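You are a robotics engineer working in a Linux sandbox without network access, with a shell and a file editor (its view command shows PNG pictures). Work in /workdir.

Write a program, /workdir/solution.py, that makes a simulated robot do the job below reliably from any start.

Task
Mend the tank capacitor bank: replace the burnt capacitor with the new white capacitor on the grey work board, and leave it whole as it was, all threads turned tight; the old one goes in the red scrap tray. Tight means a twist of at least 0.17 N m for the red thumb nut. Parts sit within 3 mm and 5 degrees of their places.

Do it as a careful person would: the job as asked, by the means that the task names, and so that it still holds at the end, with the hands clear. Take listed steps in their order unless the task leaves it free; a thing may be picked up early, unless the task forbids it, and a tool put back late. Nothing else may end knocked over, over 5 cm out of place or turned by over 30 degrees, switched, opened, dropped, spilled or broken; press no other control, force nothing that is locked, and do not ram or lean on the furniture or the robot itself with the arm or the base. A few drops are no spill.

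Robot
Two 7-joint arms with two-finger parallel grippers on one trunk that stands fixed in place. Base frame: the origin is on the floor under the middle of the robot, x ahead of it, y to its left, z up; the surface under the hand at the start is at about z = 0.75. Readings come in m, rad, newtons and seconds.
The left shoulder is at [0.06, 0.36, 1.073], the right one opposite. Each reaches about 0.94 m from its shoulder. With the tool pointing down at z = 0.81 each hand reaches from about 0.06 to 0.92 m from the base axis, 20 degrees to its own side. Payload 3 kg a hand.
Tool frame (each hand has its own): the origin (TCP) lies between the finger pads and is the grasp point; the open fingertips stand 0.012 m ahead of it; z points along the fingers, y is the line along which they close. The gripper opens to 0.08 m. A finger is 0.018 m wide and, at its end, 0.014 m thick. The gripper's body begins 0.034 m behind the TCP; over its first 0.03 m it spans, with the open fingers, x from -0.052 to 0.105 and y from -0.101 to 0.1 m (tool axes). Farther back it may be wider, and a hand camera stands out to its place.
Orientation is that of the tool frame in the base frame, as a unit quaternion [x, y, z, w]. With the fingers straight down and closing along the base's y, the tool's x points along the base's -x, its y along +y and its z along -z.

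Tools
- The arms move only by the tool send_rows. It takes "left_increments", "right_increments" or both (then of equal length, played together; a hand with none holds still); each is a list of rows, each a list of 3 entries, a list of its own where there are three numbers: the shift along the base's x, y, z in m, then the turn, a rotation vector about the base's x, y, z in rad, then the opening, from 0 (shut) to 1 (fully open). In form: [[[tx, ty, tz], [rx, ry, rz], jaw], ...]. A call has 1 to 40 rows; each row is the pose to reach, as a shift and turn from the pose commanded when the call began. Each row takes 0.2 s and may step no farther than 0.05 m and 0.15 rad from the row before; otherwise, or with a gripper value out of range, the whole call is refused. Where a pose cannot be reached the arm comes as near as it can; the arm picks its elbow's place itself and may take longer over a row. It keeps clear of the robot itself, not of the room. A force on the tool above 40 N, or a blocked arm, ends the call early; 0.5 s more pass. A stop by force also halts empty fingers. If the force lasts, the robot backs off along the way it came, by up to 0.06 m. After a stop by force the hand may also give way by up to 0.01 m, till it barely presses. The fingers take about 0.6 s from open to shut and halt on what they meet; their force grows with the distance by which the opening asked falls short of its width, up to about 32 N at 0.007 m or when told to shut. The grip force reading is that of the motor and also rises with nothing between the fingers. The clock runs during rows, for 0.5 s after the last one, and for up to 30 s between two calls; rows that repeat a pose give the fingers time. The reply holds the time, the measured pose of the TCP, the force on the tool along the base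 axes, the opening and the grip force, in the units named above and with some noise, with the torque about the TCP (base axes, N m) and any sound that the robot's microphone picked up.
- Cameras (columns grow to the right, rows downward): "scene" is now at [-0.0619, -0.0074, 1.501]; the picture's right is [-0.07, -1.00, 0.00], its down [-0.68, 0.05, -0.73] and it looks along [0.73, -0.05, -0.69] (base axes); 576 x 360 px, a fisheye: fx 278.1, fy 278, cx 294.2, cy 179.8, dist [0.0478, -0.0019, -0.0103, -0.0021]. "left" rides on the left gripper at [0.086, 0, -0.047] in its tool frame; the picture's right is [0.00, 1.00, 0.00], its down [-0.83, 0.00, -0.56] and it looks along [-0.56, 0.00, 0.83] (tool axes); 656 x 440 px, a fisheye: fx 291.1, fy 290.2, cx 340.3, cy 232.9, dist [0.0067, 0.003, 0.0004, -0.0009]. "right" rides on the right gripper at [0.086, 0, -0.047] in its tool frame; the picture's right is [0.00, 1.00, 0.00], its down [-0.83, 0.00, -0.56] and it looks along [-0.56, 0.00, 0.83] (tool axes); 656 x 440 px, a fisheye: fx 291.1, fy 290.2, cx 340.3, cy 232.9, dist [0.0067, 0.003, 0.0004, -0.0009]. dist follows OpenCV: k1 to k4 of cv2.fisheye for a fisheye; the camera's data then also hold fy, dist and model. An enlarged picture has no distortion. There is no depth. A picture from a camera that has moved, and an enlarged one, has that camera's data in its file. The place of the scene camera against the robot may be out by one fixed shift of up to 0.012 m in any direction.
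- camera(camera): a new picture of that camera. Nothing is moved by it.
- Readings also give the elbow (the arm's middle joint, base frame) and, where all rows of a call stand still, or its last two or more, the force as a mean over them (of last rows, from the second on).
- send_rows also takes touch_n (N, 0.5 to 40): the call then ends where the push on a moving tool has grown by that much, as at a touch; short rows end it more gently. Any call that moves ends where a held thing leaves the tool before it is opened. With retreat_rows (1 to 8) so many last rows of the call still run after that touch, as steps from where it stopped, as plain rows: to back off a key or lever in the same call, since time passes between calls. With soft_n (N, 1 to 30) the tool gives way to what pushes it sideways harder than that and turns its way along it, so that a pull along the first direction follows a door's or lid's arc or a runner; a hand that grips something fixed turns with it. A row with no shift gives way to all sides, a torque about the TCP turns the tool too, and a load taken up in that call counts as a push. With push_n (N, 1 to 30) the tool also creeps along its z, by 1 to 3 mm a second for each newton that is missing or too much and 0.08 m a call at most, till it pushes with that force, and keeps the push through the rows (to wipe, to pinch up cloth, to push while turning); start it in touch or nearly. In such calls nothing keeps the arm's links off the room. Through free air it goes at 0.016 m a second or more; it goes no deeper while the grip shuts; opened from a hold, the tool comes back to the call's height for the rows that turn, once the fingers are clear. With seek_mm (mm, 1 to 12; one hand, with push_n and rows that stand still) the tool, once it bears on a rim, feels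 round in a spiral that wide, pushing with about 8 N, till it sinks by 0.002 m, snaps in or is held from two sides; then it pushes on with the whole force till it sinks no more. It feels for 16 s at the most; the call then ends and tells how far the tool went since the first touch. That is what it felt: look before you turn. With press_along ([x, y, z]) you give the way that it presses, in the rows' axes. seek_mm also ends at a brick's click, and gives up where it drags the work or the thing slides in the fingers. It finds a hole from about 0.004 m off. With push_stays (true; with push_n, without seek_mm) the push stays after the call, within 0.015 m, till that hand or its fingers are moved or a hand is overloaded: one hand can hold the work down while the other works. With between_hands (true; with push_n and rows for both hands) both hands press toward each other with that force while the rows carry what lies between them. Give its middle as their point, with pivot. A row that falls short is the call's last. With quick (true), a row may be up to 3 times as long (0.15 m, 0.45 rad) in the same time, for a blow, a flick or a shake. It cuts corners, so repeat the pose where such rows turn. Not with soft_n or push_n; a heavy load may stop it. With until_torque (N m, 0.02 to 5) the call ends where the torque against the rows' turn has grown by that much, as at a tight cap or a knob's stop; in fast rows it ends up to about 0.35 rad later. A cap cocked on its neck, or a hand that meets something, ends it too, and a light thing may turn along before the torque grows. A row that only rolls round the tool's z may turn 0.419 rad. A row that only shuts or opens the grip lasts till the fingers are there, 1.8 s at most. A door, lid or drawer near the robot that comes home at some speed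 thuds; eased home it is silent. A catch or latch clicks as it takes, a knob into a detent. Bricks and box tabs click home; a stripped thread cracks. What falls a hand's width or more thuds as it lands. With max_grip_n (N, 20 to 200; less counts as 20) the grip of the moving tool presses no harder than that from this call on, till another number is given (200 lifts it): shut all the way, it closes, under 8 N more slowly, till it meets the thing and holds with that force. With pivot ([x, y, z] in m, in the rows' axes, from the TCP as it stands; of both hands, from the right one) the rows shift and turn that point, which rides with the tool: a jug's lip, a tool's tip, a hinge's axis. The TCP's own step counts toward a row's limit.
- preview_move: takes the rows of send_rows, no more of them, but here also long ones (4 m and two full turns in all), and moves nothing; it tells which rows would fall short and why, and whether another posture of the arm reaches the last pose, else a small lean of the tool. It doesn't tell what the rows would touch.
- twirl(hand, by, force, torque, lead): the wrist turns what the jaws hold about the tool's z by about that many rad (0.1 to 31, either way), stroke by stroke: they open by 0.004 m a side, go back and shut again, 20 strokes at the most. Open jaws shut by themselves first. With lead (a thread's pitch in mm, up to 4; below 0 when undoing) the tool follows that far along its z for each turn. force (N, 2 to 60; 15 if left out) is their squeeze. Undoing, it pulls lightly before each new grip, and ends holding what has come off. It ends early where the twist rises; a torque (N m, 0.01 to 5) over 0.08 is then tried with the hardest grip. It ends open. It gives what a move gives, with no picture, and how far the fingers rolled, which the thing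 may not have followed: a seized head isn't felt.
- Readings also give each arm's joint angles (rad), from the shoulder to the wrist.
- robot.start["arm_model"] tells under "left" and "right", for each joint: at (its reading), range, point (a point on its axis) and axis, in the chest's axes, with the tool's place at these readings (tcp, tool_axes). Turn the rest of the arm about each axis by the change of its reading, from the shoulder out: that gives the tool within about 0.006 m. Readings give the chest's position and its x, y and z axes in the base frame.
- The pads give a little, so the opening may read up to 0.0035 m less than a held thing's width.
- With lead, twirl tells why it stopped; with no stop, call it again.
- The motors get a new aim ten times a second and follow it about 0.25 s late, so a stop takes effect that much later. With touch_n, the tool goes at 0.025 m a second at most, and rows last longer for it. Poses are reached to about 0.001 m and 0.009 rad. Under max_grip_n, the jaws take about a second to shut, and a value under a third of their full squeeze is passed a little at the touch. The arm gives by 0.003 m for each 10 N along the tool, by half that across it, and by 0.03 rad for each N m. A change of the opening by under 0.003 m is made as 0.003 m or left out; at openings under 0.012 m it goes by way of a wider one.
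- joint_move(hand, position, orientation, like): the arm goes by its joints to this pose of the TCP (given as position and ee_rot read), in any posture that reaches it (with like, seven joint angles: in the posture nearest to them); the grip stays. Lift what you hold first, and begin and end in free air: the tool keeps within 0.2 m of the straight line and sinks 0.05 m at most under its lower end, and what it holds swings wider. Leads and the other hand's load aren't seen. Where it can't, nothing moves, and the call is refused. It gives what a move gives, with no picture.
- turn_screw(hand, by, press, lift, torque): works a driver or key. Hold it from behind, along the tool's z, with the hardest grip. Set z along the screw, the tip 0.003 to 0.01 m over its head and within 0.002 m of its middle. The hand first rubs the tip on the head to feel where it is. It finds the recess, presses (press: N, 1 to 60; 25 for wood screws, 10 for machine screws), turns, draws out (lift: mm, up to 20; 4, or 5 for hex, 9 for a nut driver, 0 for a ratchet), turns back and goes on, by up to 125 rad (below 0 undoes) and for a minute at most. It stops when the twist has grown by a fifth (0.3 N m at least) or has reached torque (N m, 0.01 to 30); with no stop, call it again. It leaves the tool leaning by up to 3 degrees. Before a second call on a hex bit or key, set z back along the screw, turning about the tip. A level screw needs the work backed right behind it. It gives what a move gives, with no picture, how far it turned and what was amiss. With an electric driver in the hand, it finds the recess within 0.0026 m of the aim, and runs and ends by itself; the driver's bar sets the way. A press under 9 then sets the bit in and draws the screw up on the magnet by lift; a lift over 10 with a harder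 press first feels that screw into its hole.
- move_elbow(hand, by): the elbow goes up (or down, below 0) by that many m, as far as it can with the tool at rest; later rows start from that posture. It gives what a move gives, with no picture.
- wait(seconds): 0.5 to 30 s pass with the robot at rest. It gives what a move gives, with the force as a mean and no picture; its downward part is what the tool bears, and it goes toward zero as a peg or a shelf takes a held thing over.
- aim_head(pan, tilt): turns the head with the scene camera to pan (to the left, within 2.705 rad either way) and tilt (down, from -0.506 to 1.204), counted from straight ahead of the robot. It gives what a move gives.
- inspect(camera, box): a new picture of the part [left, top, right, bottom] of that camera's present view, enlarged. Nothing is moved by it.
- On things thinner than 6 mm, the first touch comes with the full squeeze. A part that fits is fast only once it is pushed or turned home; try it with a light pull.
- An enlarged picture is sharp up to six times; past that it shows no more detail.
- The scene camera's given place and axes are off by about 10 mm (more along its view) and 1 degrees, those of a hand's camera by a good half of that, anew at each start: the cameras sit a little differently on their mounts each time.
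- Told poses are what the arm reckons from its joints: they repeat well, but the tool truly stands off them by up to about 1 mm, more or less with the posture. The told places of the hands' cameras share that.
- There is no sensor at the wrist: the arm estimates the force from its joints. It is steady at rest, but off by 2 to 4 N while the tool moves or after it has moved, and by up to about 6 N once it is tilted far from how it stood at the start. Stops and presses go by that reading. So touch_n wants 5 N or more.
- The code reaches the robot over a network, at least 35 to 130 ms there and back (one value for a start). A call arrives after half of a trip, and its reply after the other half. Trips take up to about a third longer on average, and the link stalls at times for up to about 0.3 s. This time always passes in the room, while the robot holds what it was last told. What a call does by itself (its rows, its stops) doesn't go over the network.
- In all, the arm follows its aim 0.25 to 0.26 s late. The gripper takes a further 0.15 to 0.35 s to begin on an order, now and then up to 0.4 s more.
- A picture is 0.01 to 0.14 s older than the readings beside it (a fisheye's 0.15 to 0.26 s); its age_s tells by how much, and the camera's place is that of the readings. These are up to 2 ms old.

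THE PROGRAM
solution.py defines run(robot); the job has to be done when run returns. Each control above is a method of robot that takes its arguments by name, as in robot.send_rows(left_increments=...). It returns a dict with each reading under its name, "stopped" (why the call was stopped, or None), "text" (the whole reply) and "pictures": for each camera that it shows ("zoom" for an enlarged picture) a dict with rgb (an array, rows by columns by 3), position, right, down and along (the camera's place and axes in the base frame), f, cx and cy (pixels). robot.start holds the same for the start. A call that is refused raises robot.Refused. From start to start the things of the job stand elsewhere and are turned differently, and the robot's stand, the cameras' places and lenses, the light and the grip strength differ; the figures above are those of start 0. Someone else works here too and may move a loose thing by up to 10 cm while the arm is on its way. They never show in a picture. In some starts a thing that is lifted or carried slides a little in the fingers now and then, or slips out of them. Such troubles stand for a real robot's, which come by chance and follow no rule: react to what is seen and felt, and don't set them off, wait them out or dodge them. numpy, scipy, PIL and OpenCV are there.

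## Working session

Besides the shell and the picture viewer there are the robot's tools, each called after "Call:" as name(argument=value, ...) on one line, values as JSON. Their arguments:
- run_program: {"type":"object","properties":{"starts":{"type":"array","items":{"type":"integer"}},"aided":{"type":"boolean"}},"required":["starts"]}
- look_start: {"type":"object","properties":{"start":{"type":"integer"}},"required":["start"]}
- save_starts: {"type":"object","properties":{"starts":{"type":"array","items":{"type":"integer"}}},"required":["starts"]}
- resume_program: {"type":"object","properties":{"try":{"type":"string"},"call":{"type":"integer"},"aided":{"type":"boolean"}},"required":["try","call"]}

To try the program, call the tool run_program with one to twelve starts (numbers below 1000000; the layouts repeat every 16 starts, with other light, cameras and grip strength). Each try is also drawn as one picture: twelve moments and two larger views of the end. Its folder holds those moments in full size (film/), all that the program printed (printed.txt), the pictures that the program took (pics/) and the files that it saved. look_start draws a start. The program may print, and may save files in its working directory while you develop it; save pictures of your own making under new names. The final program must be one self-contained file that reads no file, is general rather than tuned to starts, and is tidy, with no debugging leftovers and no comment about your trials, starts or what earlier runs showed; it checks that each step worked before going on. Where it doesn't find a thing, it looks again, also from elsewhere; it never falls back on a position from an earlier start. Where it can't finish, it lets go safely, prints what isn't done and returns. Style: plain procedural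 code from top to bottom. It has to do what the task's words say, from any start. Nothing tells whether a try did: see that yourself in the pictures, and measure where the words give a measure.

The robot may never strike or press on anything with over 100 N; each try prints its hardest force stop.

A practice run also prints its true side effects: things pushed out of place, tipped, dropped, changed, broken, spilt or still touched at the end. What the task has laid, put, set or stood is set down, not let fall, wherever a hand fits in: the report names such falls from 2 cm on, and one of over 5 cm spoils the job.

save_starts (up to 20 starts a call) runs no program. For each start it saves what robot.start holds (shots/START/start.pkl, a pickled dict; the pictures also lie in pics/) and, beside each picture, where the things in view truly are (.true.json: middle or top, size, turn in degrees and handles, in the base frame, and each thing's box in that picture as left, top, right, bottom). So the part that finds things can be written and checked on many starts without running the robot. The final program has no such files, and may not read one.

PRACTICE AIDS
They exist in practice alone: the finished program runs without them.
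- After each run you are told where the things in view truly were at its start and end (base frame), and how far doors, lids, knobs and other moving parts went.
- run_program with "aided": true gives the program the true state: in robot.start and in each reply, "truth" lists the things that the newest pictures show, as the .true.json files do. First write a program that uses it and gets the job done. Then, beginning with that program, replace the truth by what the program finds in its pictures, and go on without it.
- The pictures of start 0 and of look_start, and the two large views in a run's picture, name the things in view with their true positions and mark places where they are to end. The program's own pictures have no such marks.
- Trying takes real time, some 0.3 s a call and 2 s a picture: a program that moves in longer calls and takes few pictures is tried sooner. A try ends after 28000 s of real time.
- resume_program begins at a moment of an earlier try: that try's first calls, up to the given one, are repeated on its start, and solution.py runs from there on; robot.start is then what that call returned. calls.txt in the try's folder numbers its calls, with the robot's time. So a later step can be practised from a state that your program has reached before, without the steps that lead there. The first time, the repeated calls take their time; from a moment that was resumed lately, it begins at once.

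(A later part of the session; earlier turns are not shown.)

View /workdir/m1.png

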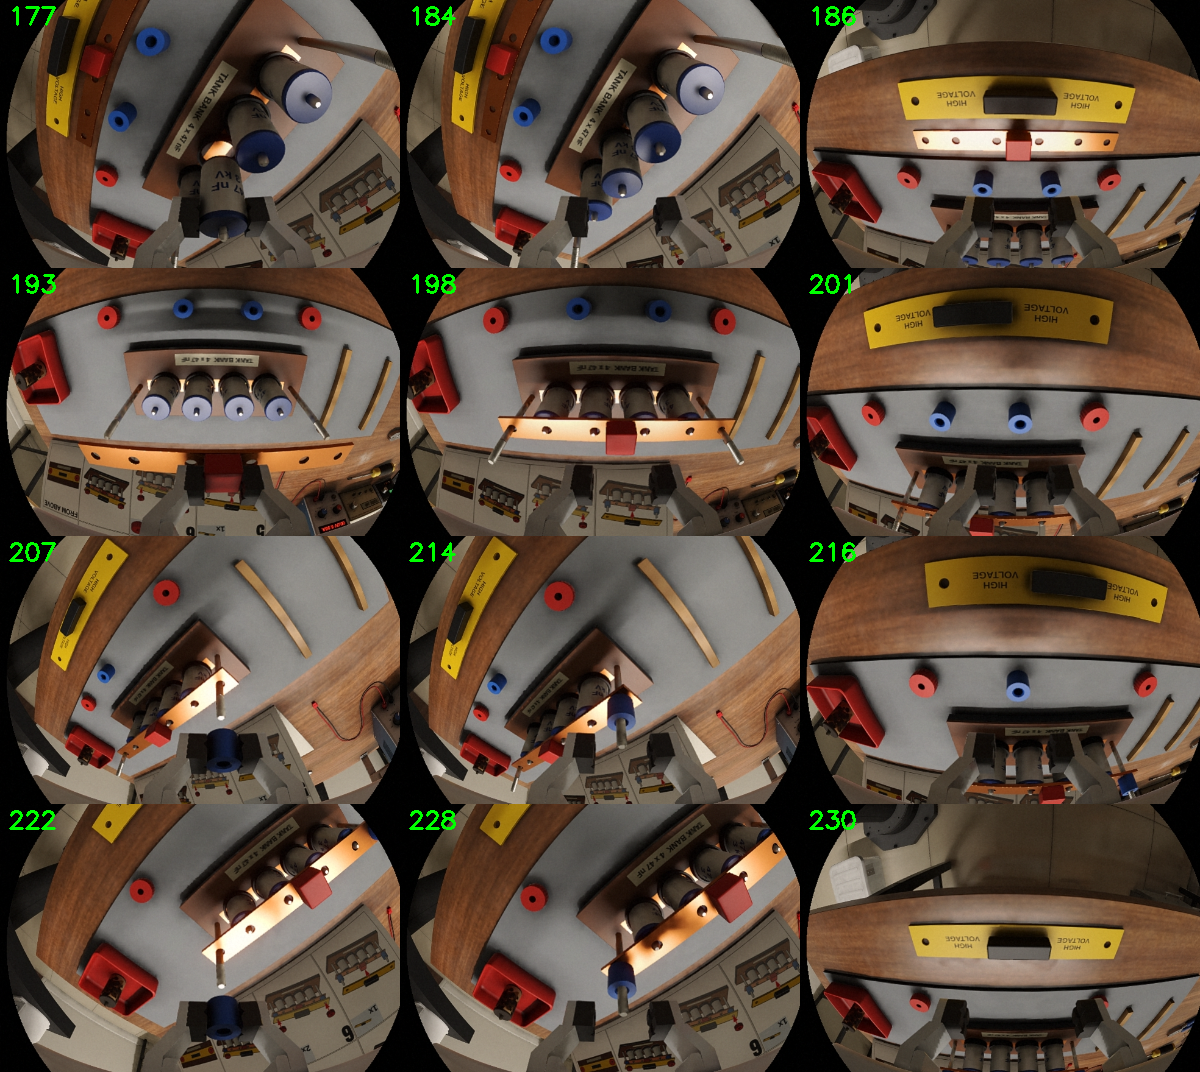

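Call:
run_program(starts=[92,93,94,95,96,97,98,99,100,101,102,103])

```text
start 92: the program ran to its end; ended at 817 s after 369 calls; force stops 0; side effects: none; picture: runs/034_start92/film.png
truly, at the start (base frame, m): white capacitor middle [0.802, 0.095, 0.796], turned -135.0 degrees; white capacitor middle [0.776, 0.069, 0.796], turned -135.0 degrees; white capacitor middle [0.664, 0.057, 0.782], turned 66.0 degrees; white capacitor middle [0.725, 0.019, 0.796], turned -135.0 degrees; copper bus bar middle [0.764, 0.057, 0.824], turned -135.0 degrees; blue spacer sleeve middle [0.823, 0.116, 0.828], turned -135.0 degrees; blue spacer sleeve middle [0.704, -0.003, 0.828], turned -135.0 degrees; yellow guard middle [0.764, 0.057, 0.846], turned -135.0 degrees; red thumb nut middle [0.823, 0.116, 0.847], turned -135.0 degrees; red thumb nut middle [0.704, -0.003, 0.847], turned -135.0 degrees; burnt capacitor middle [0.751, 0.044, 0.796], turned -135.0 degrees; red scrap tray top [0.595, -0.057, 0.76], turned -18.0 degrees; red scrap tray middle [0.595, -0.057, 0.77], turned -18.0 degrees; tank bank leaflet middle [0.827, -0.183, 0.883], turned -135.0 degrees; capacitor bank base middle [0.764, 0.057, 0.806], turned -135.0 degrees
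truly, at the end (base frame, m): white capacitor middle [0.801, 0.096, 0.796], turned -135.0 degrees; white capacitor middle [0.775, 0.07, 0.796], turned -134.0 degrees; white capacitor middle [0.75, 0.044, 0.796], turned 142.0 degrees; white capacitor middle [0.725, 0.018, 0.796], turned -134.0 degrees; copper bus bar middle [0.763, 0.057, 0.824], turned -134.0 degrees; blue spacer sleeve middle [0.822, 0.117, 0.828], turned -178.0 degrees; blue spacer sleeve middle [0.705, -0.004, 0.827], turned 180.0 degrees; yellow guard middle [0.763, 0.056, 0.846], turned -134.0 degrees; red thumb nut middle [0.821, 0.117, 0.847], turned -35.0 degrees; red thumb nut middle [0.704, -0.003, 0.847], turned -42.0 degrees; burnt capacitor middle [0.596, -0.058, 0.786], turned 165.0 degrees; red scrap tray top [0.595, -0.058, 0.76], turned -18.0 degrees; capacitor bank base middle [0.763, 0.057, 0.806], turned -134.0 degrees; grey work board middle [0.764, 0.056, 0.758], turned -135.0 degrees; red scrap tray middle [0.595, -0.058, 0.77], turned -18.0 degrees; tank bank leaflet middle [0.827, -0.183, 0.883], turned -135.0 degrees
truly, parts that move: bench supply voltage knob turns from 0 (shut) to 270 (open) degrees: 0 at the start, 0 to 0 on the way, 0 at the end
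Looking for the guard again: it slipped out of the fingers.
The bank is mended.

start 93: the program ran to its end; ended at 716 s after 323 calls; force stops 0; side effects: none; picture: runs/034_start93/film.png
truly, at the start (base frame, m): white capacitor middle [0.802, 0.095, 0.796], turned -135.0 degrees; white capacitor middle [0.776, 0.069, 0.796], turned -135.0 degrees; white capacitor middle [0.615, 0.004, 0.782], turned -35.0 degrees; white capacitor middle [0.725, 0.018, 0.796], turned -135.0 degrees; copper bus bar middle [0.764, 0.057, 0.824], turned -135.0 degrees; blue spacer sleeve middle [0.823, 0.116, 0.828], turned -135.0 degrees; blue spacer sleeve middle [0.704, -0.003, 0.828], turned -135.0 degrees; yellow guard middle [0.764, 0.057, 0.846], turned -135.0 degrees; red thumb nut middle [0.823, 0.116, 0.847], turned -135.0 degrees; red thumb nut middle [0.704, -0.003, 0.847], turned -135.0 degrees; burnt capacitor middle [0.751, 0.044, 0.796], turned -135.0 degrees; red scrap tray top [0.559, -0.099, 0.76], turned -135.0 degrees; red scrap tray middle [0.559, -0.099, 0.77], turned -135.0 degrees; tank bank leaflet middle [0.827, -0.184, 0.883], turned -135.0 degrees; capacitor bank base middle [0.764, 0.057, 0.806], turned -135.0 degrees; grey work board middle [0.764, 0.057, 0.758], turned -135.0 degrees
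truly, at the end (base frame, m): white capacitor middle [0.802, 0.095, 0.796], turned -135.0 degrees; white capacitor middle [0.776, 0.069, 0.796], turned -135.0 degrees; white capacitor middle [0.751, 0.043, 0.796], turned -95.0 degrees; white capacitor middle [0.725, 0.018, 0.796], turned -134.0 degrees; copper bus bar middle [0.764, 0.057, 0.824], turned -134.0 degrees; blue spacer sleeve middle [0.823, 0.116, 0.828], turned 161.0 degrees; blue spacer sleeve middle [0.704, -0.003, 0.828], turned 100.0 degrees; yellow guard middle [0.764, 0.056, 0.846], turned -135.0 degrees; red thumb nut middle [0.823, 0.116, 0.847], turned 55.0 degrees; red thumb nut middle [0.704, -0.003, 0.847], turned 50.0 degrees; burnt capacitor middle [0.56, -0.1, 0.786], turned -77.0 degrees; red scrap tray top [0.559, -0.099, 0.76], turned -135.0 degrees; capacitor bank base middle [0.764, 0.057, 0.806], turned -135.0 degrees; grey work board middle [0.764, 0.056, 0.758], turned -135.0 degrees; tank bank leaflet middle [0.827, -0.184, 0.883], turned -135.0 degrees; red scrap tray middle [0.559, -0.099, 0.77], turned -135.0 degrees
truly, parts that move: bench supply voltage knob turns from 0 (shut) to 270 (open) degrees: 0 at the start, 0 to 0 on the way, 0 at the end
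Looking for the sleeve 1 again: it slipped out of the fingers.
The bank is mended.

start 94: the program ran to its end; ended at 722 s after 332 calls; force stops 0; side effects: none; picture: runs/034_start94/film.png
truly, at the start (base frame, m): white capacitor middle [0.802, 0.095, 0.796], turned -135.0 degrees; white capacitor middle [0.776, 0.069, 0.796], turned -135.0 degrees; white capacitor middle [0.744, -0.086, 0.782], turned -149.0 degrees; white capacitor middle [0.725, 0.019, 0.796], turned -135.0 degrees; copper bus bar middle [0.764, 0.057, 0.824], turned -135.0 degrees; blue spacer sleeve middle [0.823, 0.116, 0.828], turned -135.0 degrees; blue spacer sleeve middle [0.704, -0.003, 0.828], turned -135.0 degrees; yellow guard middle [0.764, 0.057, 0.846], turned -135.0 degrees; red thumb nut middle [0.823, 0.116, 0.847], turned -135.0 degrees; red thumb nut middle [0.704, -0.003, 0.847], turned -135.0 degrees; burnt capacitor middle [0.751, 0.044, 0.796], turned -135.0 degrees; red scrap tray top [0.622, -0.136, 0.76], turned -46.0 degrees; red scrap tray middle [0.622, -0.136, 0.77], turned -46.0 degrees; tank bank leaflet middle [0.827, -0.183, 0.883], turned -135.0 degrees
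truly, at the end (base frame, m): white capacitor middle [0.802, 0.097, 0.796], turned -135.0 degrees; white capacitor middle [0.776, 0.071, 0.796], turned -135.0 degrees; white capacitor middle [0.751, 0.046, 0.796], turned -73.0 degrees; white capacitor middle [0.725, 0.021, 0.796], turned -135.0 degrees; copper bus bar middle [0.764, 0.059, 0.824], turned -135.0 degrees; blue spacer sleeve middle [0.822, 0.118, 0.828], turned 149.0 degrees; blue spacer sleeve middle [0.704, -0.001, 0.828], turned 179.0 degrees; yellow guard middle [0.763, 0.058, 0.846], turned -135.0 degrees; red thumb nut middle [0.822, 0.118, 0.847], turned 48.0 degrees; red thumb nut middle [0.704, -0.001, 0.847], turned 48.0 degrees; burnt capacitor middle [0.623, -0.138, 0.786], turned 164.0 degrees; red scrap tray top [0.623, -0.136, 0.76], turned -46.0 degrees; capacitor bank base middle [0.763, 0.059, 0.806], turned -135.0 degrees; grey work board middle [0.764, 0.056, 0.758], turned -135.0 degrees; tank bank leaflet middle [0.827, -0.183, 0.883], turned -135.0 degrees; red scrap tray middle [0.623, -0.136, 0.77], turned -46.0 degrees
The bank is mended.

start 95: the program ran to its end; ended at 862 s after 408 calls; force stops 0; side effects: none; picture: runs/034_start95/film.png
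truly, at the start (base frame, m): white capacitor middle [0.802, 0.095, 0.796], turned -135.0 degrees; white capacitor middle [0.776, 0.069, 0.796], turned -135.0 degrees; white capacitor middle [0.689, -0.124, 0.782], turned 26.0 degrees; white capacitor middle [0.725, 0.019, 0.796], turned -135.0 degrees; copper bus bar middle [0.764, 0.057, 0.824], turned -135.0 degrees; blue spacer sleeve middle [0.823, 0.116, 0.828], turned -135.0 degrees; blue spacer sleeve middle [0.704, -0.003, 0.828], turned -135.0 degrees; yellow guard middle [0.764, 0.057, 0.846], turned -135.0 degrees; red thumb nut middle [0.823, 0.116, 0.847], turned -135.0 degrees; red thumb nut middle [0.704, -0.003, 0.847], turned -135.0 degrees; burnt capacitor middle [0.751, 0.044, 0.796], turned -135.0 degrees; red scrap tray top [0.559, -0.099, 0.76], turned -135.0 degrees; red scrap tray middle [0.559, -0.099, 0.77], turned -135.0 degrees; tank bank leaflet middle [0.827, -0.183, 0.883], turned -135.0 degrees; capacitor bank base middle [0.764, 0.057, 0.806], turned -135.0 degrees; grey work board middle [0.764, 0.057, 0.758], turned -135.0 degrees
truly, at the end (base frame, m): white capacitor middle [0.805, 0.096, 0.796], turned -136.0 degrees; white capacitor middle [0.778, 0.071, 0.796], turned -136.0 degrees; white capacitor middle [0.753, 0.046, 0.796], turned -34.0 degrees; white capacitor middle [0.727, 0.021, 0.796], turned -136.0 degrees; copper bus bar middle [0.765, 0.059, 0.824], turned -136.0 degrees; blue spacer sleeve middle [0.826, 0.117, 0.828], turned 177.0 degrees; blue spacer sleeve middle [0.706, 0.0, 0.828], turned 135.0 degrees; yellow guard middle [0.766, 0.058, 0.846], turned -136.0 degrees; red thumb nut middle [0.826, 0.117, 0.847], turned 102.0 degrees; red thumb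 nut middle [0.705, 0.0, 0.847], turned 92.0 degrees; burnt capacitor middle [0.561, -0.101, 0.786], turned 168.0 degrees; red scrap tray top [0.559, -0.099, 0.76], turned -135.0 degrees; capacitor bank base middle [0.766, 0.058, 0.806], turned -136.0 degrees; grey work board middle [0.764, 0.057, 0.758], turned -135.0 degrees; tank bank leaflet middle [0.827, -0.183, 0.883], turned -135.0 degrees; red scrap tray middle [0.559, -0.099, 0.77], turned -135.0 degrees
truly, parts that move: bench supply voltage knob turns from 0 (shut) to 270 (open) degrees: 0 at the start, 0 to 0 on the way, 0 at the end
Looking for the nut 1 again: it slipped out of the fingers.
Looking for the guard again: it slipped out of the fingers.
The bank is mended.

start 96: the program ran to its end; ended at 762 s after 333 calls; force stops 0; side effects: none; picture: runs/034_start96/film.png
truly, at the start (base frame, m): white capacitor middle [0.802, 0.095, 0.796], turned -135.0 degrees; white capacitor middle [0.776, 0.069, 0.796], turned -135.0 degrees; white capacitor middle [0.697, 0.091, 0.782], turned -169.0 degrees; white capacitor middle [0.725, 0.019, 0.796], turned -135.0 degrees; copper bus bar middle [0.764, 0.057, 0.824], turned -135.0 degrees; blue spacer sleeve middle [0.823, 0.116, 0.828], turned -135.0 degrees; blue spacer sleeve middle [0.704, -0.003, 0.828], turned -135.0 degrees; yellow guard middle [0.764, 0.057, 0.846], turned -135.0 degrees; red thumb nut middle [0.823, 0.116, 0.847], turned -135.0 degrees; red thumb nut middle [0.704, -0.003, 0.847], turned -135.0 degrees; burnt capacitor middle [0.751, 0.044, 0.796], turned -135.0 degrees; red scrap tray top [0.641, -0.112, 0.76], turned -99.0 degrees; red scrap tray middle [0.641, -0.112, 0.77], turned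 -99.0 degrees; tank bank leaflet middle [0.827, -0.183, 0.883], turned -135.0 degrees; capacitor bank base middle [0.764, 0.057, 0.806], turned -135.0 degrees; grey work board middle [0.764, 0.057, 0.758], turned -135.0 degrees
truly, at the end (base frame, m): white capacitor middle [0.795, 0.098, 0.796], turned -134.0 degrees; white capacitor middle [0.77, 0.072, 0.796], turned -134.0 degrees; white capacitor middle [0.745, 0.047, 0.796], turned 132.0 degrees; white capacitor middle [0.72, 0.021, 0.796], turned -135.0 degrees; copper bus bar middle [0.758, 0.059, 0.824], turned -134.0 degrees; blue spacer sleeve middle [0.817, 0.119, 0.828], turned 170.0 degrees; blue spacer sleeve middle [0.699, 0.0, 0.828], turned -176.0 degrees; yellow guard middle [0.757, 0.059, 0.846], turned -135.0 degrees; red thumb nut middle [0.817, 0.12, 0.847], turned 102.0 degrees; red thumb nut middle [0.699, 0.0, 0.847], turned 97.0 degrees; burnt capacitor middle [0.639, -0.111, 0.786], turned -76.0 degrees; red scrap tray top [0.64, -0.112, 0.76], turned -99.0 degrees; capacitor bank base middle [0.758, 0.06, 0.806], turned -135.0 degrees; grey work board middle [0.763, 0.056, 0.758], turned -135.0 degrees; red scrap tray middle [0.64, -0.112, 0.77], turned -99.0 degrees; tank bank leaflet middle [0.827, -0.183, 0.883], turned -135.0 degrees
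The bank is mended.

start 97: the program ran to its end; ended at 715 s after 325 calls; force stops 0; side effects: none; picture: runs/034_start97/film.png
truly, at the start (base frame, m): white capacitor middle [0.802, 0.095, 0.796], turned -135.0 degrees; white capacitor middle [0.776, 0.069, 0.796], turned -135.0 degrees; white capacitor middle [0.83, 0.013, 0.782], turned -85.0 degrees; white capacitor middle [0.725, 0.019, 0.796], turned -135.0 degrees; copper bus bar middle [0.764, 0.057, 0.824], turned -135.0 degrees; blue spacer sleeve middle [0.823, 0.116, 0.828], turned -135.0 degrees; blue spacer sleeve middle [0.704, -0.003, 0.828], turned -135.0 degrees; yellow guard middle [0.764, 0.057, 0.846], turned -135.0 degrees; red thumb nut middle [0.823, 0.116, 0.847], turned -135.0 degrees; red thumb nut middle [0.704, -0.003, 0.847], turned -135.0 degrees; burnt capacitor middle [0.751, 0.044, 0.796], turned -135.0 degrees; red scrap tray top [0.559, -0.099, 0.76], turned -135.0 degrees; tank bank leaflet middle [0.83, -0.187, 0.883], turned -136.0 degrees; red scrap tray middle [0.559, -0.099, 0.77], turned -135.0 degrees; capacitor bank base middle [0.764, 0.057, 0.806], turned -135.0 degrees; grey work board middle [0.764, 0.057, 0.758], turned -135.0 degrees
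truly, at the end (base frame, m): white capacitor middle [0.804, 0.096, 0.796], turned -136.0 degrees; white capacitor middle [0.778, 0.071, 0.796], turned -136.0 degrees; white capacitor middle [0.753, 0.045, 0.796], turned -145.0 degrees; white capacitor middle [0.727, 0.021, 0.796], turned -136.0 degrees; copper bus bar middle [0.766, 0.058, 0.824], turned -135.0 degrees; blue spacer sleeve middle [0.825, 0.116, 0.828], turned -168.0 degrees; blue spacer sleeve middle [0.705, 0.0, 0.828], turned 178.0 degrees; yellow guard middle [0.765, 0.057, 0.846], turned -136.0 degrees; red thumb nut middle [0.825, 0.117, 0.847], turned 101.0 degrees; red thumb nut middle [0.705, -0.001, 0.847], turned 47.0 degrees; burnt capacitor middle [0.559, -0.101, 0.786], turned -75.0 degrees; red scrap tray top [0.559, -0.099, 0.76], turned -135.0 degrees; capacitor bank base middle [0.765, 0.058, 0.806], turned -136.0 degrees; grey work board middle [0.764, 0.056, 0.758], turned -135.0 degrees; tank bank leaflet middle [0.83, -0.187, 0.883], turned -136.0 degrees; red scrap tray middle [0.559, -0.099, 0.77], turned -135.0 degrees
The bank is mended.

start 98: the program ran to its end; ended at 602 s after 228 calls; force stops 0; side effects: none; picture: runs/034_start98/film.png
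truly, at the start (base frame, m): white capacitor middle [0.802, 0.095, 0.796], turned -135.0 degrees; white capacitor middle [0.776, 0.069, 0.796], turned -135.0 degrees; white capacitor middle [0.667, -0.073, 0.782], turned 123.0 degrees; white capacitor middle [0.725, 0.019, 0.796], turned -135.0 degrees; copper bus bar middle [0.764, 0.057, 0.824], turned -135.0 degrees; blue spacer sleeve middle [0.704, -0.003, 0.828], turned -135.0 degrees; yellow guard middle [0.764, 0.057, 0.846], turned -135.0 degrees; red thumb nut middle [0.823, 0.116, 0.847], turned -135.0 degrees; red thumb nut middle [0.704, -0.003, 0.847], turned -135.0 degrees; burnt capacitor middle [0.751, 0.044, 0.796], turned -135.0 degrees; red scrap tray top [0.559, -0.099, 0.76], turned -135.0 degrees; red scrap tray middle [0.559, -0.099, 0.77], turned -135.0 degrees; tank bank leaflet middle [0.827, -0.183, 0.883], turned -135.0 degrees; capacitor bank base middle [0.764, 0.057, 0.806], turned -135.0 degrees; grey work board middle [0.764, 0.057, 0.758], turned -135.0 degrees; gate transformer board middle [0.838, -0.444, 0.764], turned 40.0 degrees
truly, at the end (base frame, m): white capacitor middle [0.802, 0.093, 0.796], turned -136.0 degrees; white capacitor middle [0.777, 0.068, 0.796], turned -136.0 degrees; white capacitor middle [0.667, -0.073, 0.782], turned 123.0 degrees; white capacitor middle [0.725, 0.018, 0.796], turned -136.0 degrees; copper bus bar middle [0.764, 0.055, 0.824], turned -136.0 degrees; blue spacer sleeve middle [0.824, 0.115, 0.828], turned -136.0 degrees; blue spacer sleeve middle [0.704, -0.003, 0.828], turned -136.0 degrees; yellow guard middle [0.667, 0.164, 0.759], turned -147.0 degrees; red thumb nut middle [0.774, 0.178, 0.762], turned 88.0 degrees; red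 thumb nut middle [0.638, 0.043, 0.762], turned 146.0 degrees; burnt capacitor middle [0.751, 0.043, 0.796], turned -136.0 degrees; red scrap tray top [0.559, -0.099, 0.76], turned -135.0 degrees; capacitor bank base middle [0.764, 0.056, 0.806], turned -136.0 degrees; grey work board middle [0.764, 0.057, 0.758], turned -135.0 degrees; red scrap tray middle [0.559, -0.099, 0.77], turned -135.0 degrees; tank bank leaflet middle [0.827, -0.183, 0.883], turned -135.0 degrees
truly, parts that move: bench supply current limit knob turns from 0 (shut) to 270 (open) degrees: 135 at the start, 135 to 135 on the way, 135 at the end
Looking for the guard again: it slipped out of the fingers.
Looking for the guard again: the fingers did not close on it.
Looking for the guard again: the fingers did not close on it.
Looking for the guard again: the fingers did not close on it.
Looking for the guard again: the fingers did not close on it.
Looking for the guard again: the fingers did not close on it.
Looking for the guard again: the fingers did not close on it.
Looking for the guard again: the fingers did not close on it.
Looking for the guard again: the fingers did not close on it.
Looking for the guard again: the fingers did not close on it.
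Stopped: the guard does not go where it belongs. Not done: taking the bank apart, putting the burnt capacitor in the tray, fitting the new capacitor, putting the bank together, tightening the nuts.

start 99: the program ran to its end; ended at 749 s after 318 calls; force stops 0; side effects: none; picture: runs/034_start99/film.png
truly, at the start (base frame, m): white capacitor middle [0.802, 0.095, 0.796], turned -135.0 degrees; white capacitor middle [0.776, 0.069, 0.796], turned -135.0 degrees; white capacitor middle [0.645, -0.123, 0.782], turned 136.0 degrees; white capacitor middle [0.725, 0.019, 0.796], turned -135.0 degrees; copper bus bar middle [0.764, 0.057, 0.824], turned -135.0 degrees; blue spacer sleeve middle [0.823, 0.116, 0.828], turned -135.0 degrees; blue spacer sleeve middle [0.704, -0.003, 0.828], turned -135.0 degrees; yellow guard middle [0.764, 0.057, 0.846], turned -135.0 degrees; red thumb nut middle [0.823, 0.116, 0.847], turned -135.0 degrees; red thumb nut middle [0.704, -0.003, 0.847], turned -135.0 degrees; burnt capacitor middle [0.751, 0.044, 0.796], turned -135.0 degrees; red scrap tray top [0.559, -0.099, 0.76], turned -135.0 degrees; tank bank leaflet middle [0.827, -0.183, 0.883], turned -135.0 degrees; red scrap tray middle [0.559, -0.099, 0.77], turned -135.0 degrees; capacitor bank base middle [0.764, 0.057, 0.806], turned -135.0 degrees; grey work board middle [0.764, 0.057, 0.758], turned -135.0 degrees
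truly, at the end (base frame, m): white capacitor middle [0.802, 0.096, 0.796], turned -135.0 degrees; white capacitor middle [0.777, 0.07, 0.796], turned -135.0 degrees; white capacitor middle [0.752, 0.044, 0.796], turned 77.0 degrees; white capacitor middle [0.727, 0.019, 0.796], turned -135.0 degrees; copper bus bar middle [0.764, 0.057, 0.824], turned -135.0 degrees; blue spacer sleeve middle [0.824, 0.116, 0.828], turned -180.0 degrees; blue spacer sleeve middle [0.705, -0.002, 0.828], turned -180.0 degrees; yellow guard middle [0.764, 0.057, 0.846], turned -135.0 degrees; red thumb nut middle [0.823, 0.117, 0.847], turned 56.0 degrees; red thumb nut middle [0.705, -0.002, 0.847], turned 85.0 degrees; burnt capacitor middle [0.555, -0.094, 0.786], turned -79.0 degrees; red scrap tray top [0.559, -0.099, 0.76], turned -135.0 degrees; capacitor bank base middle [0.764, 0.057, 0.806], turned -135.0 degrees; grey work board middle [0.764, 0.057, 0.758], turned -135.0 degrees; tank bank leaflet middle [0.827, -0.183, 0.883], turned -135.0 degrees; red scrap tray middle [0.559, -0.099, 0.77], turned -135.0 degrees
The bank is mended.

start 100: the program ran to its end; ended at 753 s after 345 calls; force stops 0; side effects: none; picture: runs/034_start100/film.png
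truly, at the start (base frame, m): white capacitor middle [0.802, 0.095, 0.796], turned -135.0 degrees; white capacitor middle [0.776, 0.069, 0.796], turned -135.0 degrees; white capacitor middle [0.75, 0.164, 0.782], turned -9.0 degrees; white capacitor middle [0.725, 0.019, 0.796], turned -135.0 degrees; copper bus bar middle [0.764, 0.057, 0.824], turned -135.0 degrees; blue spacer sleeve middle [0.823, 0.116, 0.828], turned -135.0 degrees; blue spacer sleeve middle [0.704, -0.003, 0.828], turned -135.0 degrees; yellow guard middle [0.764, 0.057, 0.846], turned -135.0 degrees; red thumb nut middle [0.823, 0.116, 0.847], turned -135.0 degrees; red thumb nut middle [0.704, -0.003, 0.847], turned -135.0 degrees; burnt capacitor middle [0.751, 0.044, 0.796], turned -135.0 degrees; red scrap tray top [0.61, -0.146, 0.76], turned 115.0 degrees; red scrap tray middle [0.61, -0.146, 0.77], turned 115.0 degrees; tank bank leaflet middle [0.827, -0.183, 0.883], turned -135.0 degrees; capacitor bank base middle [0.764, 0.057, 0.806], turned -135.0 degrees
truly, at the end (base frame, m): white capacitor middle [0.801, 0.094, 0.796], turned -135.0 degrees; white capacitor middle [0.776, 0.069, 0.796], turned -135.0 degrees; white capacitor middle [0.751, 0.044, 0.796], turned -68.0 degrees; white capacitor middle [0.725, 0.018, 0.796], turned -135.0 degrees; copper bus bar middle [0.764, 0.056, 0.824], turned -135.0 degrees; blue spacer sleeve middle [0.823, 0.116, 0.828], turned 179.0 degrees; blue spacer sleeve middle [0.704, -0.003, 0.828], turned -154.0 degrees; yellow guard middle [0.763, 0.056, 0.846], turned -135.0 degrees; red thumb nut middle [0.822, 0.116, 0.847], turned 32.0 degrees; red thumb nut middle [0.704, -0.003, 0.847], turned -6.0 degrees; burnt capacitor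 middle [0.61, -0.148, 0.786], turned -76.0 degrees; red scrap tray top [0.611, -0.147, 0.76], turned 115.0 degrees; capacitor bank base middle [0.763, 0.057, 0.806], turned -135.0 degrees; grey work board middle [0.764, 0.056, 0.758], turned -135.0 degrees; tank bank leaflet middle [0.827, -0.183, 0.883], turned -135.0 degrees; red scrap tray middle [0.611, -0.147, 0.77], turned 115.0 degrees
truly, parts that move: bench supply voltage knob turns from 0 (shut) to 270 (open) degrees: 0 at the start, 0 to 0 on the way, 0 at the end
The bank is mended.

start 101: the program ran to its end; ended at 781 s after 346 calls; force stops 0; side effects: none; picture: runs/034_start101/film.png
truly, at the start (base frame, m): white capacitor middle [0.802, 0.095, 0.796], turned -135.0 degrees; white capacitor middle [0.776, 0.069, 0.796], turned -135.0 degrees; white capacitor middle [0.642, -0.158, 0.782], turned -144.0 degrees; white capacitor middle [0.725, 0.019, 0.796], turned -135.0 degrees; copper bus bar middle [0.764, 0.057, 0.824], turned -135.0 degrees; blue spacer sleeve middle [0.823, 0.116, 0.828], turned -135.0 degrees; blue spacer sleeve middle [0.704, -0.003, 0.828], turned -135.0 degrees; yellow guard middle [0.764, 0.057, 0.846], turned -135.0 degrees; red thumb nut middle [0.823, 0.116, 0.847], turned -135.0 degrees; red thumb nut middle [0.704, -0.003, 0.847], turned -135.0 degrees; burnt capacitor middle [0.751, 0.044, 0.796], turned -135.0 degrees; red scrap tray top [0.595, -0.047, 0.76], turned -110.0 degrees; tank bank leaflet middle [0.82, -0.196, 0.883], turned -136.0 degrees; red scrap tray middle [0.595, -0.047, 0.77], turned -110.0 degrees; capacitor bank base middle [0.764, 0.057, 0.806], turned -135.0 degrees; grey work board middle [0.764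, 0.057, 0.758], turned -135.0 degrees
truly, at the end (base frame, m): white capacitor middle [0.804, 0.096, 0.796], turned -136.0 degrees; white capacitor middle [0.778, 0.071, 0.796], turned -136.0 degrees; white capacitor middle [0.752, 0.045, 0.796], turned -68.0 degrees; white capacitor middle [0.726, 0.021, 0.796], turned -136.0 degrees; copper bus bar middle [0.766, 0.058, 0.824], turned -136.0 degrees; blue spacer sleeve middle [0.825, 0.116, 0.828], turned 177.0 degrees; blue spacer sleeve middle [0.704, 0.0, 0.828], turned 178.0 degrees; yellow guard middle [0.765, 0.058, 0.846], turned -136.0 degrees; red thumb nut middle [0.825, 0.117, 0.847], turned 101.0 degrees; red thumb nut middle [0.705, 0.0, 0.847], turned 50.0 degrees; burnt capacitor middle [0.597, -0.046, 0.786], turned 164.0 degrees; red scrap tray top [0.595, -0.047, 0.76], turned -110.0 degrees; capacitor bank base middle [0.765, 0.058, 0.806], turned -136.0 degrees; grey work board middle [0.764, 0.057, 0.758], turned -135.0 degrees; red scrap tray middle [0.595, -0.047, 0.77], turned -110.0 degrees; tank bank leaflet middle [0.82, -0.196, 0.883], turned -136.0 degrees
truly, parts that move: bench supply voltage knob turns from 0 (shut) to 270 (open) degrees: 0 at the start, 0 to 0 on the way, 0 at the end
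The bank is mended.

start 102: the program ran to its end; ended at 760 s after 325 calls; force stops 0; side effects: none; picture: runs/034_start102/film.png
truly, at the start (base frame, m): white capacitor middle [0.802, 0.095, 0.796], turned -135.0 degrees; white capacitor middle [0.776, 0.069, 0.796], turned -135.0 degrees; white capacitor middle [0.6, -0.025, 0.782], turned -9.0 degrees; white capacitor middle [0.725, 0.019, 0.796], turned -135.0 degrees; copper bus bar middle [0.764, 0.057, 0.824], turned -135.0 degrees; blue spacer sleeve middle [0.823, 0.116, 0.828], turned -135.0 degrees; blue spacer sleeve middle [0.704, -0.003, 0.828], turned -135.0 degrees; yellow guard middle [0.764, 0.057, 0.846], turned -135.0 degrees; red thumb nut middle [0.823, 0.116, 0.847], turned -135.0 degrees; red thumb nut middle [0.704, -0.003, 0.847], turned -135.0 degrees; burnt capacitor middle [0.751, 0.044, 0.796], turned -135.0 degrees; red scrap tray top [0.559, -0.099, 0.76], turned -135.0 degrees; red scrap tray middle [0.559, -0.099, 0.77], turned -135.0 degrees; tank bank leaflet middle [0.841, -0.166, 0.883], turned -135.0 degrees; capacitor bank base middle [0.764, 0.057, 0.806], turned -135.0 degrees; grey work board middle [0.764, 0.057, 0.758], turned -135.0 degrees
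truly, at the end (base frame, m): white capacitor middle [0.8, 0.098, 0.796], turned -134.0 degrees; white capacitor middle [0.776, 0.073, 0.796], turned -134.0 degrees; white capacitor middle [0.75, 0.046, 0.796], turned -68.0 degrees; white capacitor middle [0.726, 0.02, 0.796], turned -134.0 degrees; copper bus bar middle [0.764, 0.059, 0.824], turned -134.0 degrees; blue spacer sleeve middle [0.705, -0.002, 0.828], turned -179.0 degrees; yellow guard middle [0.763, 0.06, 0.846], turned -134.0 degrees; red thumb nut middle [0.821, 0.12, 0.847], turned 100.0 degrees; red thumb nut middle [0.705, -0.001, 0.847], turned 96.0 degrees; burnt capacitor middle [0.559, -0.098, 0.786], turned -75.0 degrees; red scrap tray top [0.559, -0.099, 0.76], turned -135.0 degrees; capacitor bank base middle [0.763, 0.059, 0.806], turned -134.0 degrees; grey work board middle [0.764, 0.057, 0.758], turned -135.0 degrees; tank bank leaflet middle [0.841, -0.166, 0.883], turned -135.0 degrees; red scrap tray middle [0.559, -0.099, 0.77], turned -135.0 degrees
truly, parts that move: bench supply current limit knob turns from 0 (shut) to 270 (open) degrees: 135 at the start, 135 to 135 on the way, 135 at the end
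The bank is mended.

start 103: the program ran to its end; ended at 714 s after 341 calls; force stops 0; side effects: none; picture: runs/034_start103/film.png
truly, at the start (base frame, m): white capacitor middle [0.802, 0.095, 0.796], turned -135.0 degrees; white capacitor middle [0.776, 0.069, 0.796], turned -135.0 degrees; white capacitor middle [0.641, -0.027, 0.782], turned 0.0 degrees; white capacitor middle [0.725, 0.019, 0.796], turned -135.0 degrees; copper bus bar middle [0.764, 0.057, 0.824], turned -135.0 degrees; blue spacer sleeve middle [0.823, 0.116, 0.828], turned -135.0 degrees; blue spacer sleeve middle [0.704, -0.003, 0.828], turned -135.0 degrees; yellow guard middle [0.764, 0.057, 0.846], turned -135.0 degrees; red thumb nut middle [0.823, 0.116, 0.847], turned -135.0 degrees; red thumb nut middle [0.704, -0.003, 0.847], turned -135.0 degrees; burnt capacitor middle [0.751, 0.044, 0.796], turned -135.0 degrees; red scrap tray top [0.559, -0.099, 0.76], turned -135.0 degrees; tank bank leaflet middle [0.816, -0.204, 0.883], turned -135.0 degrees; red scrap tray middle [0.559, -0.099, 0.77], turned -135.0 degrees; capacitor bank base middle [0.764, 0.057, 0.806], turned -135.0 degrees; grey work board middle [0.764, 0.057, 0.758], turned -135.0 degrees
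truly, at the end (base frame, m): white capacitor middle [0.804, 0.096, 0.796], turned -136.0 degrees; white capacitor middle [0.778, 0.071, 0.796], turned -136.0 degrees; white capacitor middle [0.752, 0.046, 0.796], turned -76.0 degrees; white capacitor middle [0.726, 0.021, 0.796], turned -136.0 degrees; copper bus bar middle [0.765, 0.059, 0.824], turned -136.0 degrees; blue spacer sleeve middle [0.825, 0.117, 0.828], turned 179.0 degrees; blue spacer sleeve middle [0.704, 0.0, 0.827], turned 177.0 degrees; yellow guard middle [0.766, 0.058, 0.846], turned -136.0 degrees; red thumb nut middle [0.825, 0.117, 0.847], turned 80.0 degrees; red thumb nut middle [0.704, 0.0, 0.847], turned -81.0 degrees; burnt capacitor middle [0.56, -0.1, 0.786], turned 165.0 degrees; red scrap tray top [0.559, -0.099, 0.76], turned -135.0 degrees; capacitor bank base middle [0.765, 0.058, 0.806], turned -136.0 degrees; grey work board middle [0.764, 0.057, 0.758], turned -135.0 degrees; tank bank leaflet middle [0.816, -0.204, 0.883], turned -135.0 degrees; red scrap tray middle [0.559, -0.099, 0.77], turned -135.0 degrees
The bank is mended.
```

```bash
cd /workdir; ls runs/034_start98/pics | grep png | tr '\n' ' '; echo; cat > /tmp/sheet3.py <<'E'
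import cv2,glob,sys,numpy as np
F=sorted(glob.glob(f'/workdir/runs/{sys.argv[1]}/pics/*_left.png'))[int(sys.argv[2]):][:12]
tiles=[]
for f in F:
    im=cv2.resize(cv2.imread(f),(492,330)); cv2.putText(im,f.split('/')[-1][:3],(8,24),0,0.8,(0,255,0),2); tiles.append(im)
while len(tiles)<12: tiles.append(tiles[0]*0)
cv2.imwrite('/workdir/m1.png',np.vstack([np.hstack(tiles[i:i+3]) for i in range(0,12,3)]))
E
python3 /tmp/sheet3.py 034_start98 11; cat src/e_track.py
```

```text
000_left.png 000_right.png 000_scene.png 003_left.png 006_left.png 008_left.png 011_left.png 013_left.png 021_left.png 049_left.png 055_left.png 059_left.png 086_left.png 092_left.png 094_left.png 105_left.png 108_left.png 110_left.png 113_left.png 115_left.png 117_left.png 126_left.png 128_left.png 131_left.png 134_left.png 142_left.png 145_left.png 147_left.png 150_left.png 152_left.png 154_left.png 163_left.png 165_left.png 167_left.png 170_left.png 179_left.png 181_left.png 184_left.png 186_left.png 196_left.png 198_left.png 200_left.png 203_left.png 212_left.png 214_left.png 216_left.png 219_left.png 228_left.png 230_left.png 232_left.png 235_left.png 244_left.png 246_left.png 248_left.png 251_left.png 260_left.png 262_left.png 264_left.png 
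# ---------------------------------------------------------------- keeping track

def observe():
    """Takes a picture and brings the load, the bank and the loose things near by up to date."""
    picture = take_picture()
    if world["held"]:
        track_load(picture)
    x, y, z = carry(inv(world["base"]["pose"]), tool()[:3, 3])
    share = track_bank(picture) if abs(x) < 0.11 and abs(y) < 0.04 and z < 0.18 else None
    if share is not None and share <= FAINT:
        refind_bank()
    for thing in others():
        if thing["place"] == "loose":
            sight = picture["eye"] - thing["pose"][:3, 3]
            thing["seen"] = norm(sight) < min(0.3, 3 * sight[2]) and track(thing, picture)
    return picture


def track_load(picture):
    """Measures how far the held part has slid in the fingers, which shade much of its outline."""
    held = world["held"]
    best, best_score = held["pose"], 0.25
    for slide in np.arange(0, LONGEST_SLIDE, 0.003):
        guess = tool() @ pose(UP * slide) @ held["grip"]
        found, share = fit([dict(held, pose=guess)], [picture], IN_FINGERS, reach=0.0025, about=tool())
        score = (share or 0) - 10 * distance(found, held["pose"])
        if score > best_score:
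            best, best_score = found, score
    held["pose"], held["grip"] = best, inv(tool()) @ best


def track_bank(picture):
    """Follows the bank's base, and gives the share of its outline that was found."""
    found, share = fit([world["base"]], [picture], (0.003, 0.003, 0, 0, 0, 0.03), reach=0.005)
    if (share or 0) > FAINT:
        set_bank(found)
    return share


def refind_bank():
    """Looks for the bank from above: where it was, and then farther and farther round that."""
    last = world["base"]["pose"]
    shifts = sorted(product(np.arange(-3, 4) * 0.035, repeat=2), key=norm)
    for aside in (0, -np.pi / 2):
        go_over(last[:3, 3], 0.22, aside)
        picture = take_picture()
        for shift, spin in product(shifts, (0, 0.3, -0.3)):
            set_bank(nudged(last, (*shift, 0), UP * spin))
            set_bank(fit([world["base"]], [picture], ON_SURFACE, reach=0.025)[0])
            if (track_bank(picture) or 0) > FAINT:
                if (fit([world["base"], *seated()], [picture], ALONG_STUD)[1] or 0) > SURE:
                    return
        set_bank(last)
    raise Unfinished("the bank cannot be found")


def track(thing, picture):
    """Follows a loose thing, also if it has been moved, and tells whether it was seen."""
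    found, share = fit([thing], [picture], ON_SURFACE)
    if share is None:
        return False
    if share < SURE:
        elsewhere, better = search(thing, [picture], within=0.13)
        if better > max(SURE, share + 0.2):
            found, share = elsewhere, better
    # A known pose is more exact than one picture is, and holds unless the thing has plainly moved.
    known = found if thing["known"] is None else thing["known"]
    moved = sideways(thing["shape"], found, known) > 0.004
    if is_seen(share):
        thing["pose"] = found if moved else known
    thing["doubtful"] = moved or not is_seen(share)
    return is_seen(share)


def height_on_stud(thing, picture):
    """How high above the board a seated part really sits; None if it is not seen there."""
    best, best_share = None, SEEN
    for rise in (0, 0.003, -0.003, 0.006, -0.006, 0.01):
        found, share = fit([dict(thing, pose=nudged(thing["pose"], UP * rise))], [picture], ALONG_STUD,
                           reach=0.0025)
        if (share or 0) > best_share + 0.03:
            best, best_share = found[2, 3] - world["base"]["pose"][2, 3], share
    return best


def is_sure_of(thing):
    """Whether a thing's pose has just been borne out, by the last picture or by a close look."""
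    return thing.pop("examined", False) or thing["seen"] or is_seat(thing["place"])


def find(thing):
    """Looks for a thing from one viewpoint after another, and makes sure of it from close by."""
    last = thing["pose"]
    thing["pose"], thing["place"] = None, "loose"
    views = [(carry(world["board"]["pose"], (x, y, 0)), 0.22, aside)
             for y, aside in ((0.05, 0), (-0.02, -2.5)) for x in (-0.05, -0.23, 0.13)]
    if last is not None:
        views = [(last[:3, 3], 0.17, aside) for aside in (0, -2.0)] + views
    for spot, height, aside in views:
        go_over(spot, height, aside)
        picture = observe()
        guess, share = search(dict(thing, pose=last), [picture], fallen=True)
        if is_seat(thing["seat"]) and is_seen(share_on_seat(thing, [picture])):
            if examine(thing, seat_pose(thing["seat"])):
                return
        if is_seen(share) and examine(thing, guess):
            return
    raise Unfinished(f"the {thing['name']} cannot be found")


def share_on_seat(thing, pictures):
    if any(other["place"] == thing["seat"] for other in seated()):
        return None
    return fit([dict(thing, pose=seat_pose(thing["seat"]))], pictures, (0.001, 0.001, 0.001, 0, 0, 0))[1]


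def examine(thing, guess):
    """Settles a thing's pose from two close views, and tells whether it is really there."""
    pictures = []
    for aside in (0, -np.pi / 2):
        go_over(guess[:3, 3], 0.13, aside)
        pictures.append(observe())
    trial = dict(thing, pose=guess)
    resting, resting_share = search(trial, pictures, 0.06, fallen=True)
    askew, askew_share = search(trial, pictures, 0.06, fallen=True, freedom=ANYHOW)
    options = [(resting_share, resting, "loose"), (askew_share - 0.04, askew, "loose")]
    if is_seat(thing["seat"]):
        options.append(((share_on_seat(thing, pictures) or 0) + 0.1, seat_pose(thing["seat"]), thing["seat"]))
    share, found, place = max(options, key=lambda option: option[0])
    if not is_seen(share):
        return False
    if place == "loose":
        found = right_way_round(thing, found, pictures)
    thing.update(pose=found, known=found, place=place, examined=True, doubtful=False,
                 toppled=lean_of(found) > STEEP)
    return True


def right_way_round(thing, frame, pictures):
    """The pose or its reverse, for a part whose outline hardly tells one end from the other."""
    kind, known = thing["shape"], thing["known"]
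    if kind is NUT and abs(frame[2, 2]) > 0.9:
        upside_down = any(shows_boss(frame, picture) for picture in pictures)
        return frame if upside_down == (frame[2, 2] < 0) else end_for_end(kind, frame)
    if kind is NUT and known is not None and frame[:2, 2] @ known[:2, 2] < -0.3:
        return frame @ pose(2 * kind["middle"], (np.pi, 0, 0))   # it points the way that it last leaned
    if kind is CAPACITOR and lean_of(frame) > STEEP:
        return max(frame, end_for_end(kind, frame),
                   key=lambda way: sum(terminal_glint(way, picture) for picture in pictures))
    return frame


def end_for_end(kind, frame):
    return frame @ pose(UP * kind["top"], (np.pi, 0, 0))


def terminal_glint(frame, picture):
    """How much brighter the place of a capacitor's terminal is than what lies on either side of it."""
    axis = carry(frame, UP * (CAPACITOR["top"] + np.linspace(0.003, 0.006, 4)[:, None]))
    across = unit(np.cross(frame[:3, 2], axis[0] - picture["eye"]))
    points = axis + across * np.linspace(-0.005, 0.005, 11)[:, None, None]
    levels = sample(picture, picture["image"], points).mean((1, 2))
    return levels[3:-3].max() - max(levels[0], levels[-1])


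def shows_boss(frame, picture):
    """Whether a nut that lies flat shows the dark flank of its boss, and so is upside down."""
    top = carry(frame, UP * NUT["top"] / 2) + UP * NUT["top"] / 2
    toward = picture["eye"] - top
    angles = np.arctan2(toward[1], toward[0]) + np.linspace(-0.6, 0.6, 7)
    rays = np.c_[np.cos(angles), np.sin(angles), 0 * angles][:, None] * np.linspace(0.004, 0.012, 17)[:, None]
    red = sample(picture, picture["image"], top + rays)[..., 0].mean(0)
    brim = np.minimum(np.maximum.accumulate(red), np.maximum.accumulate(red[::-1])[::-1])
    return bool((red < 0.94 * brim).any())
```

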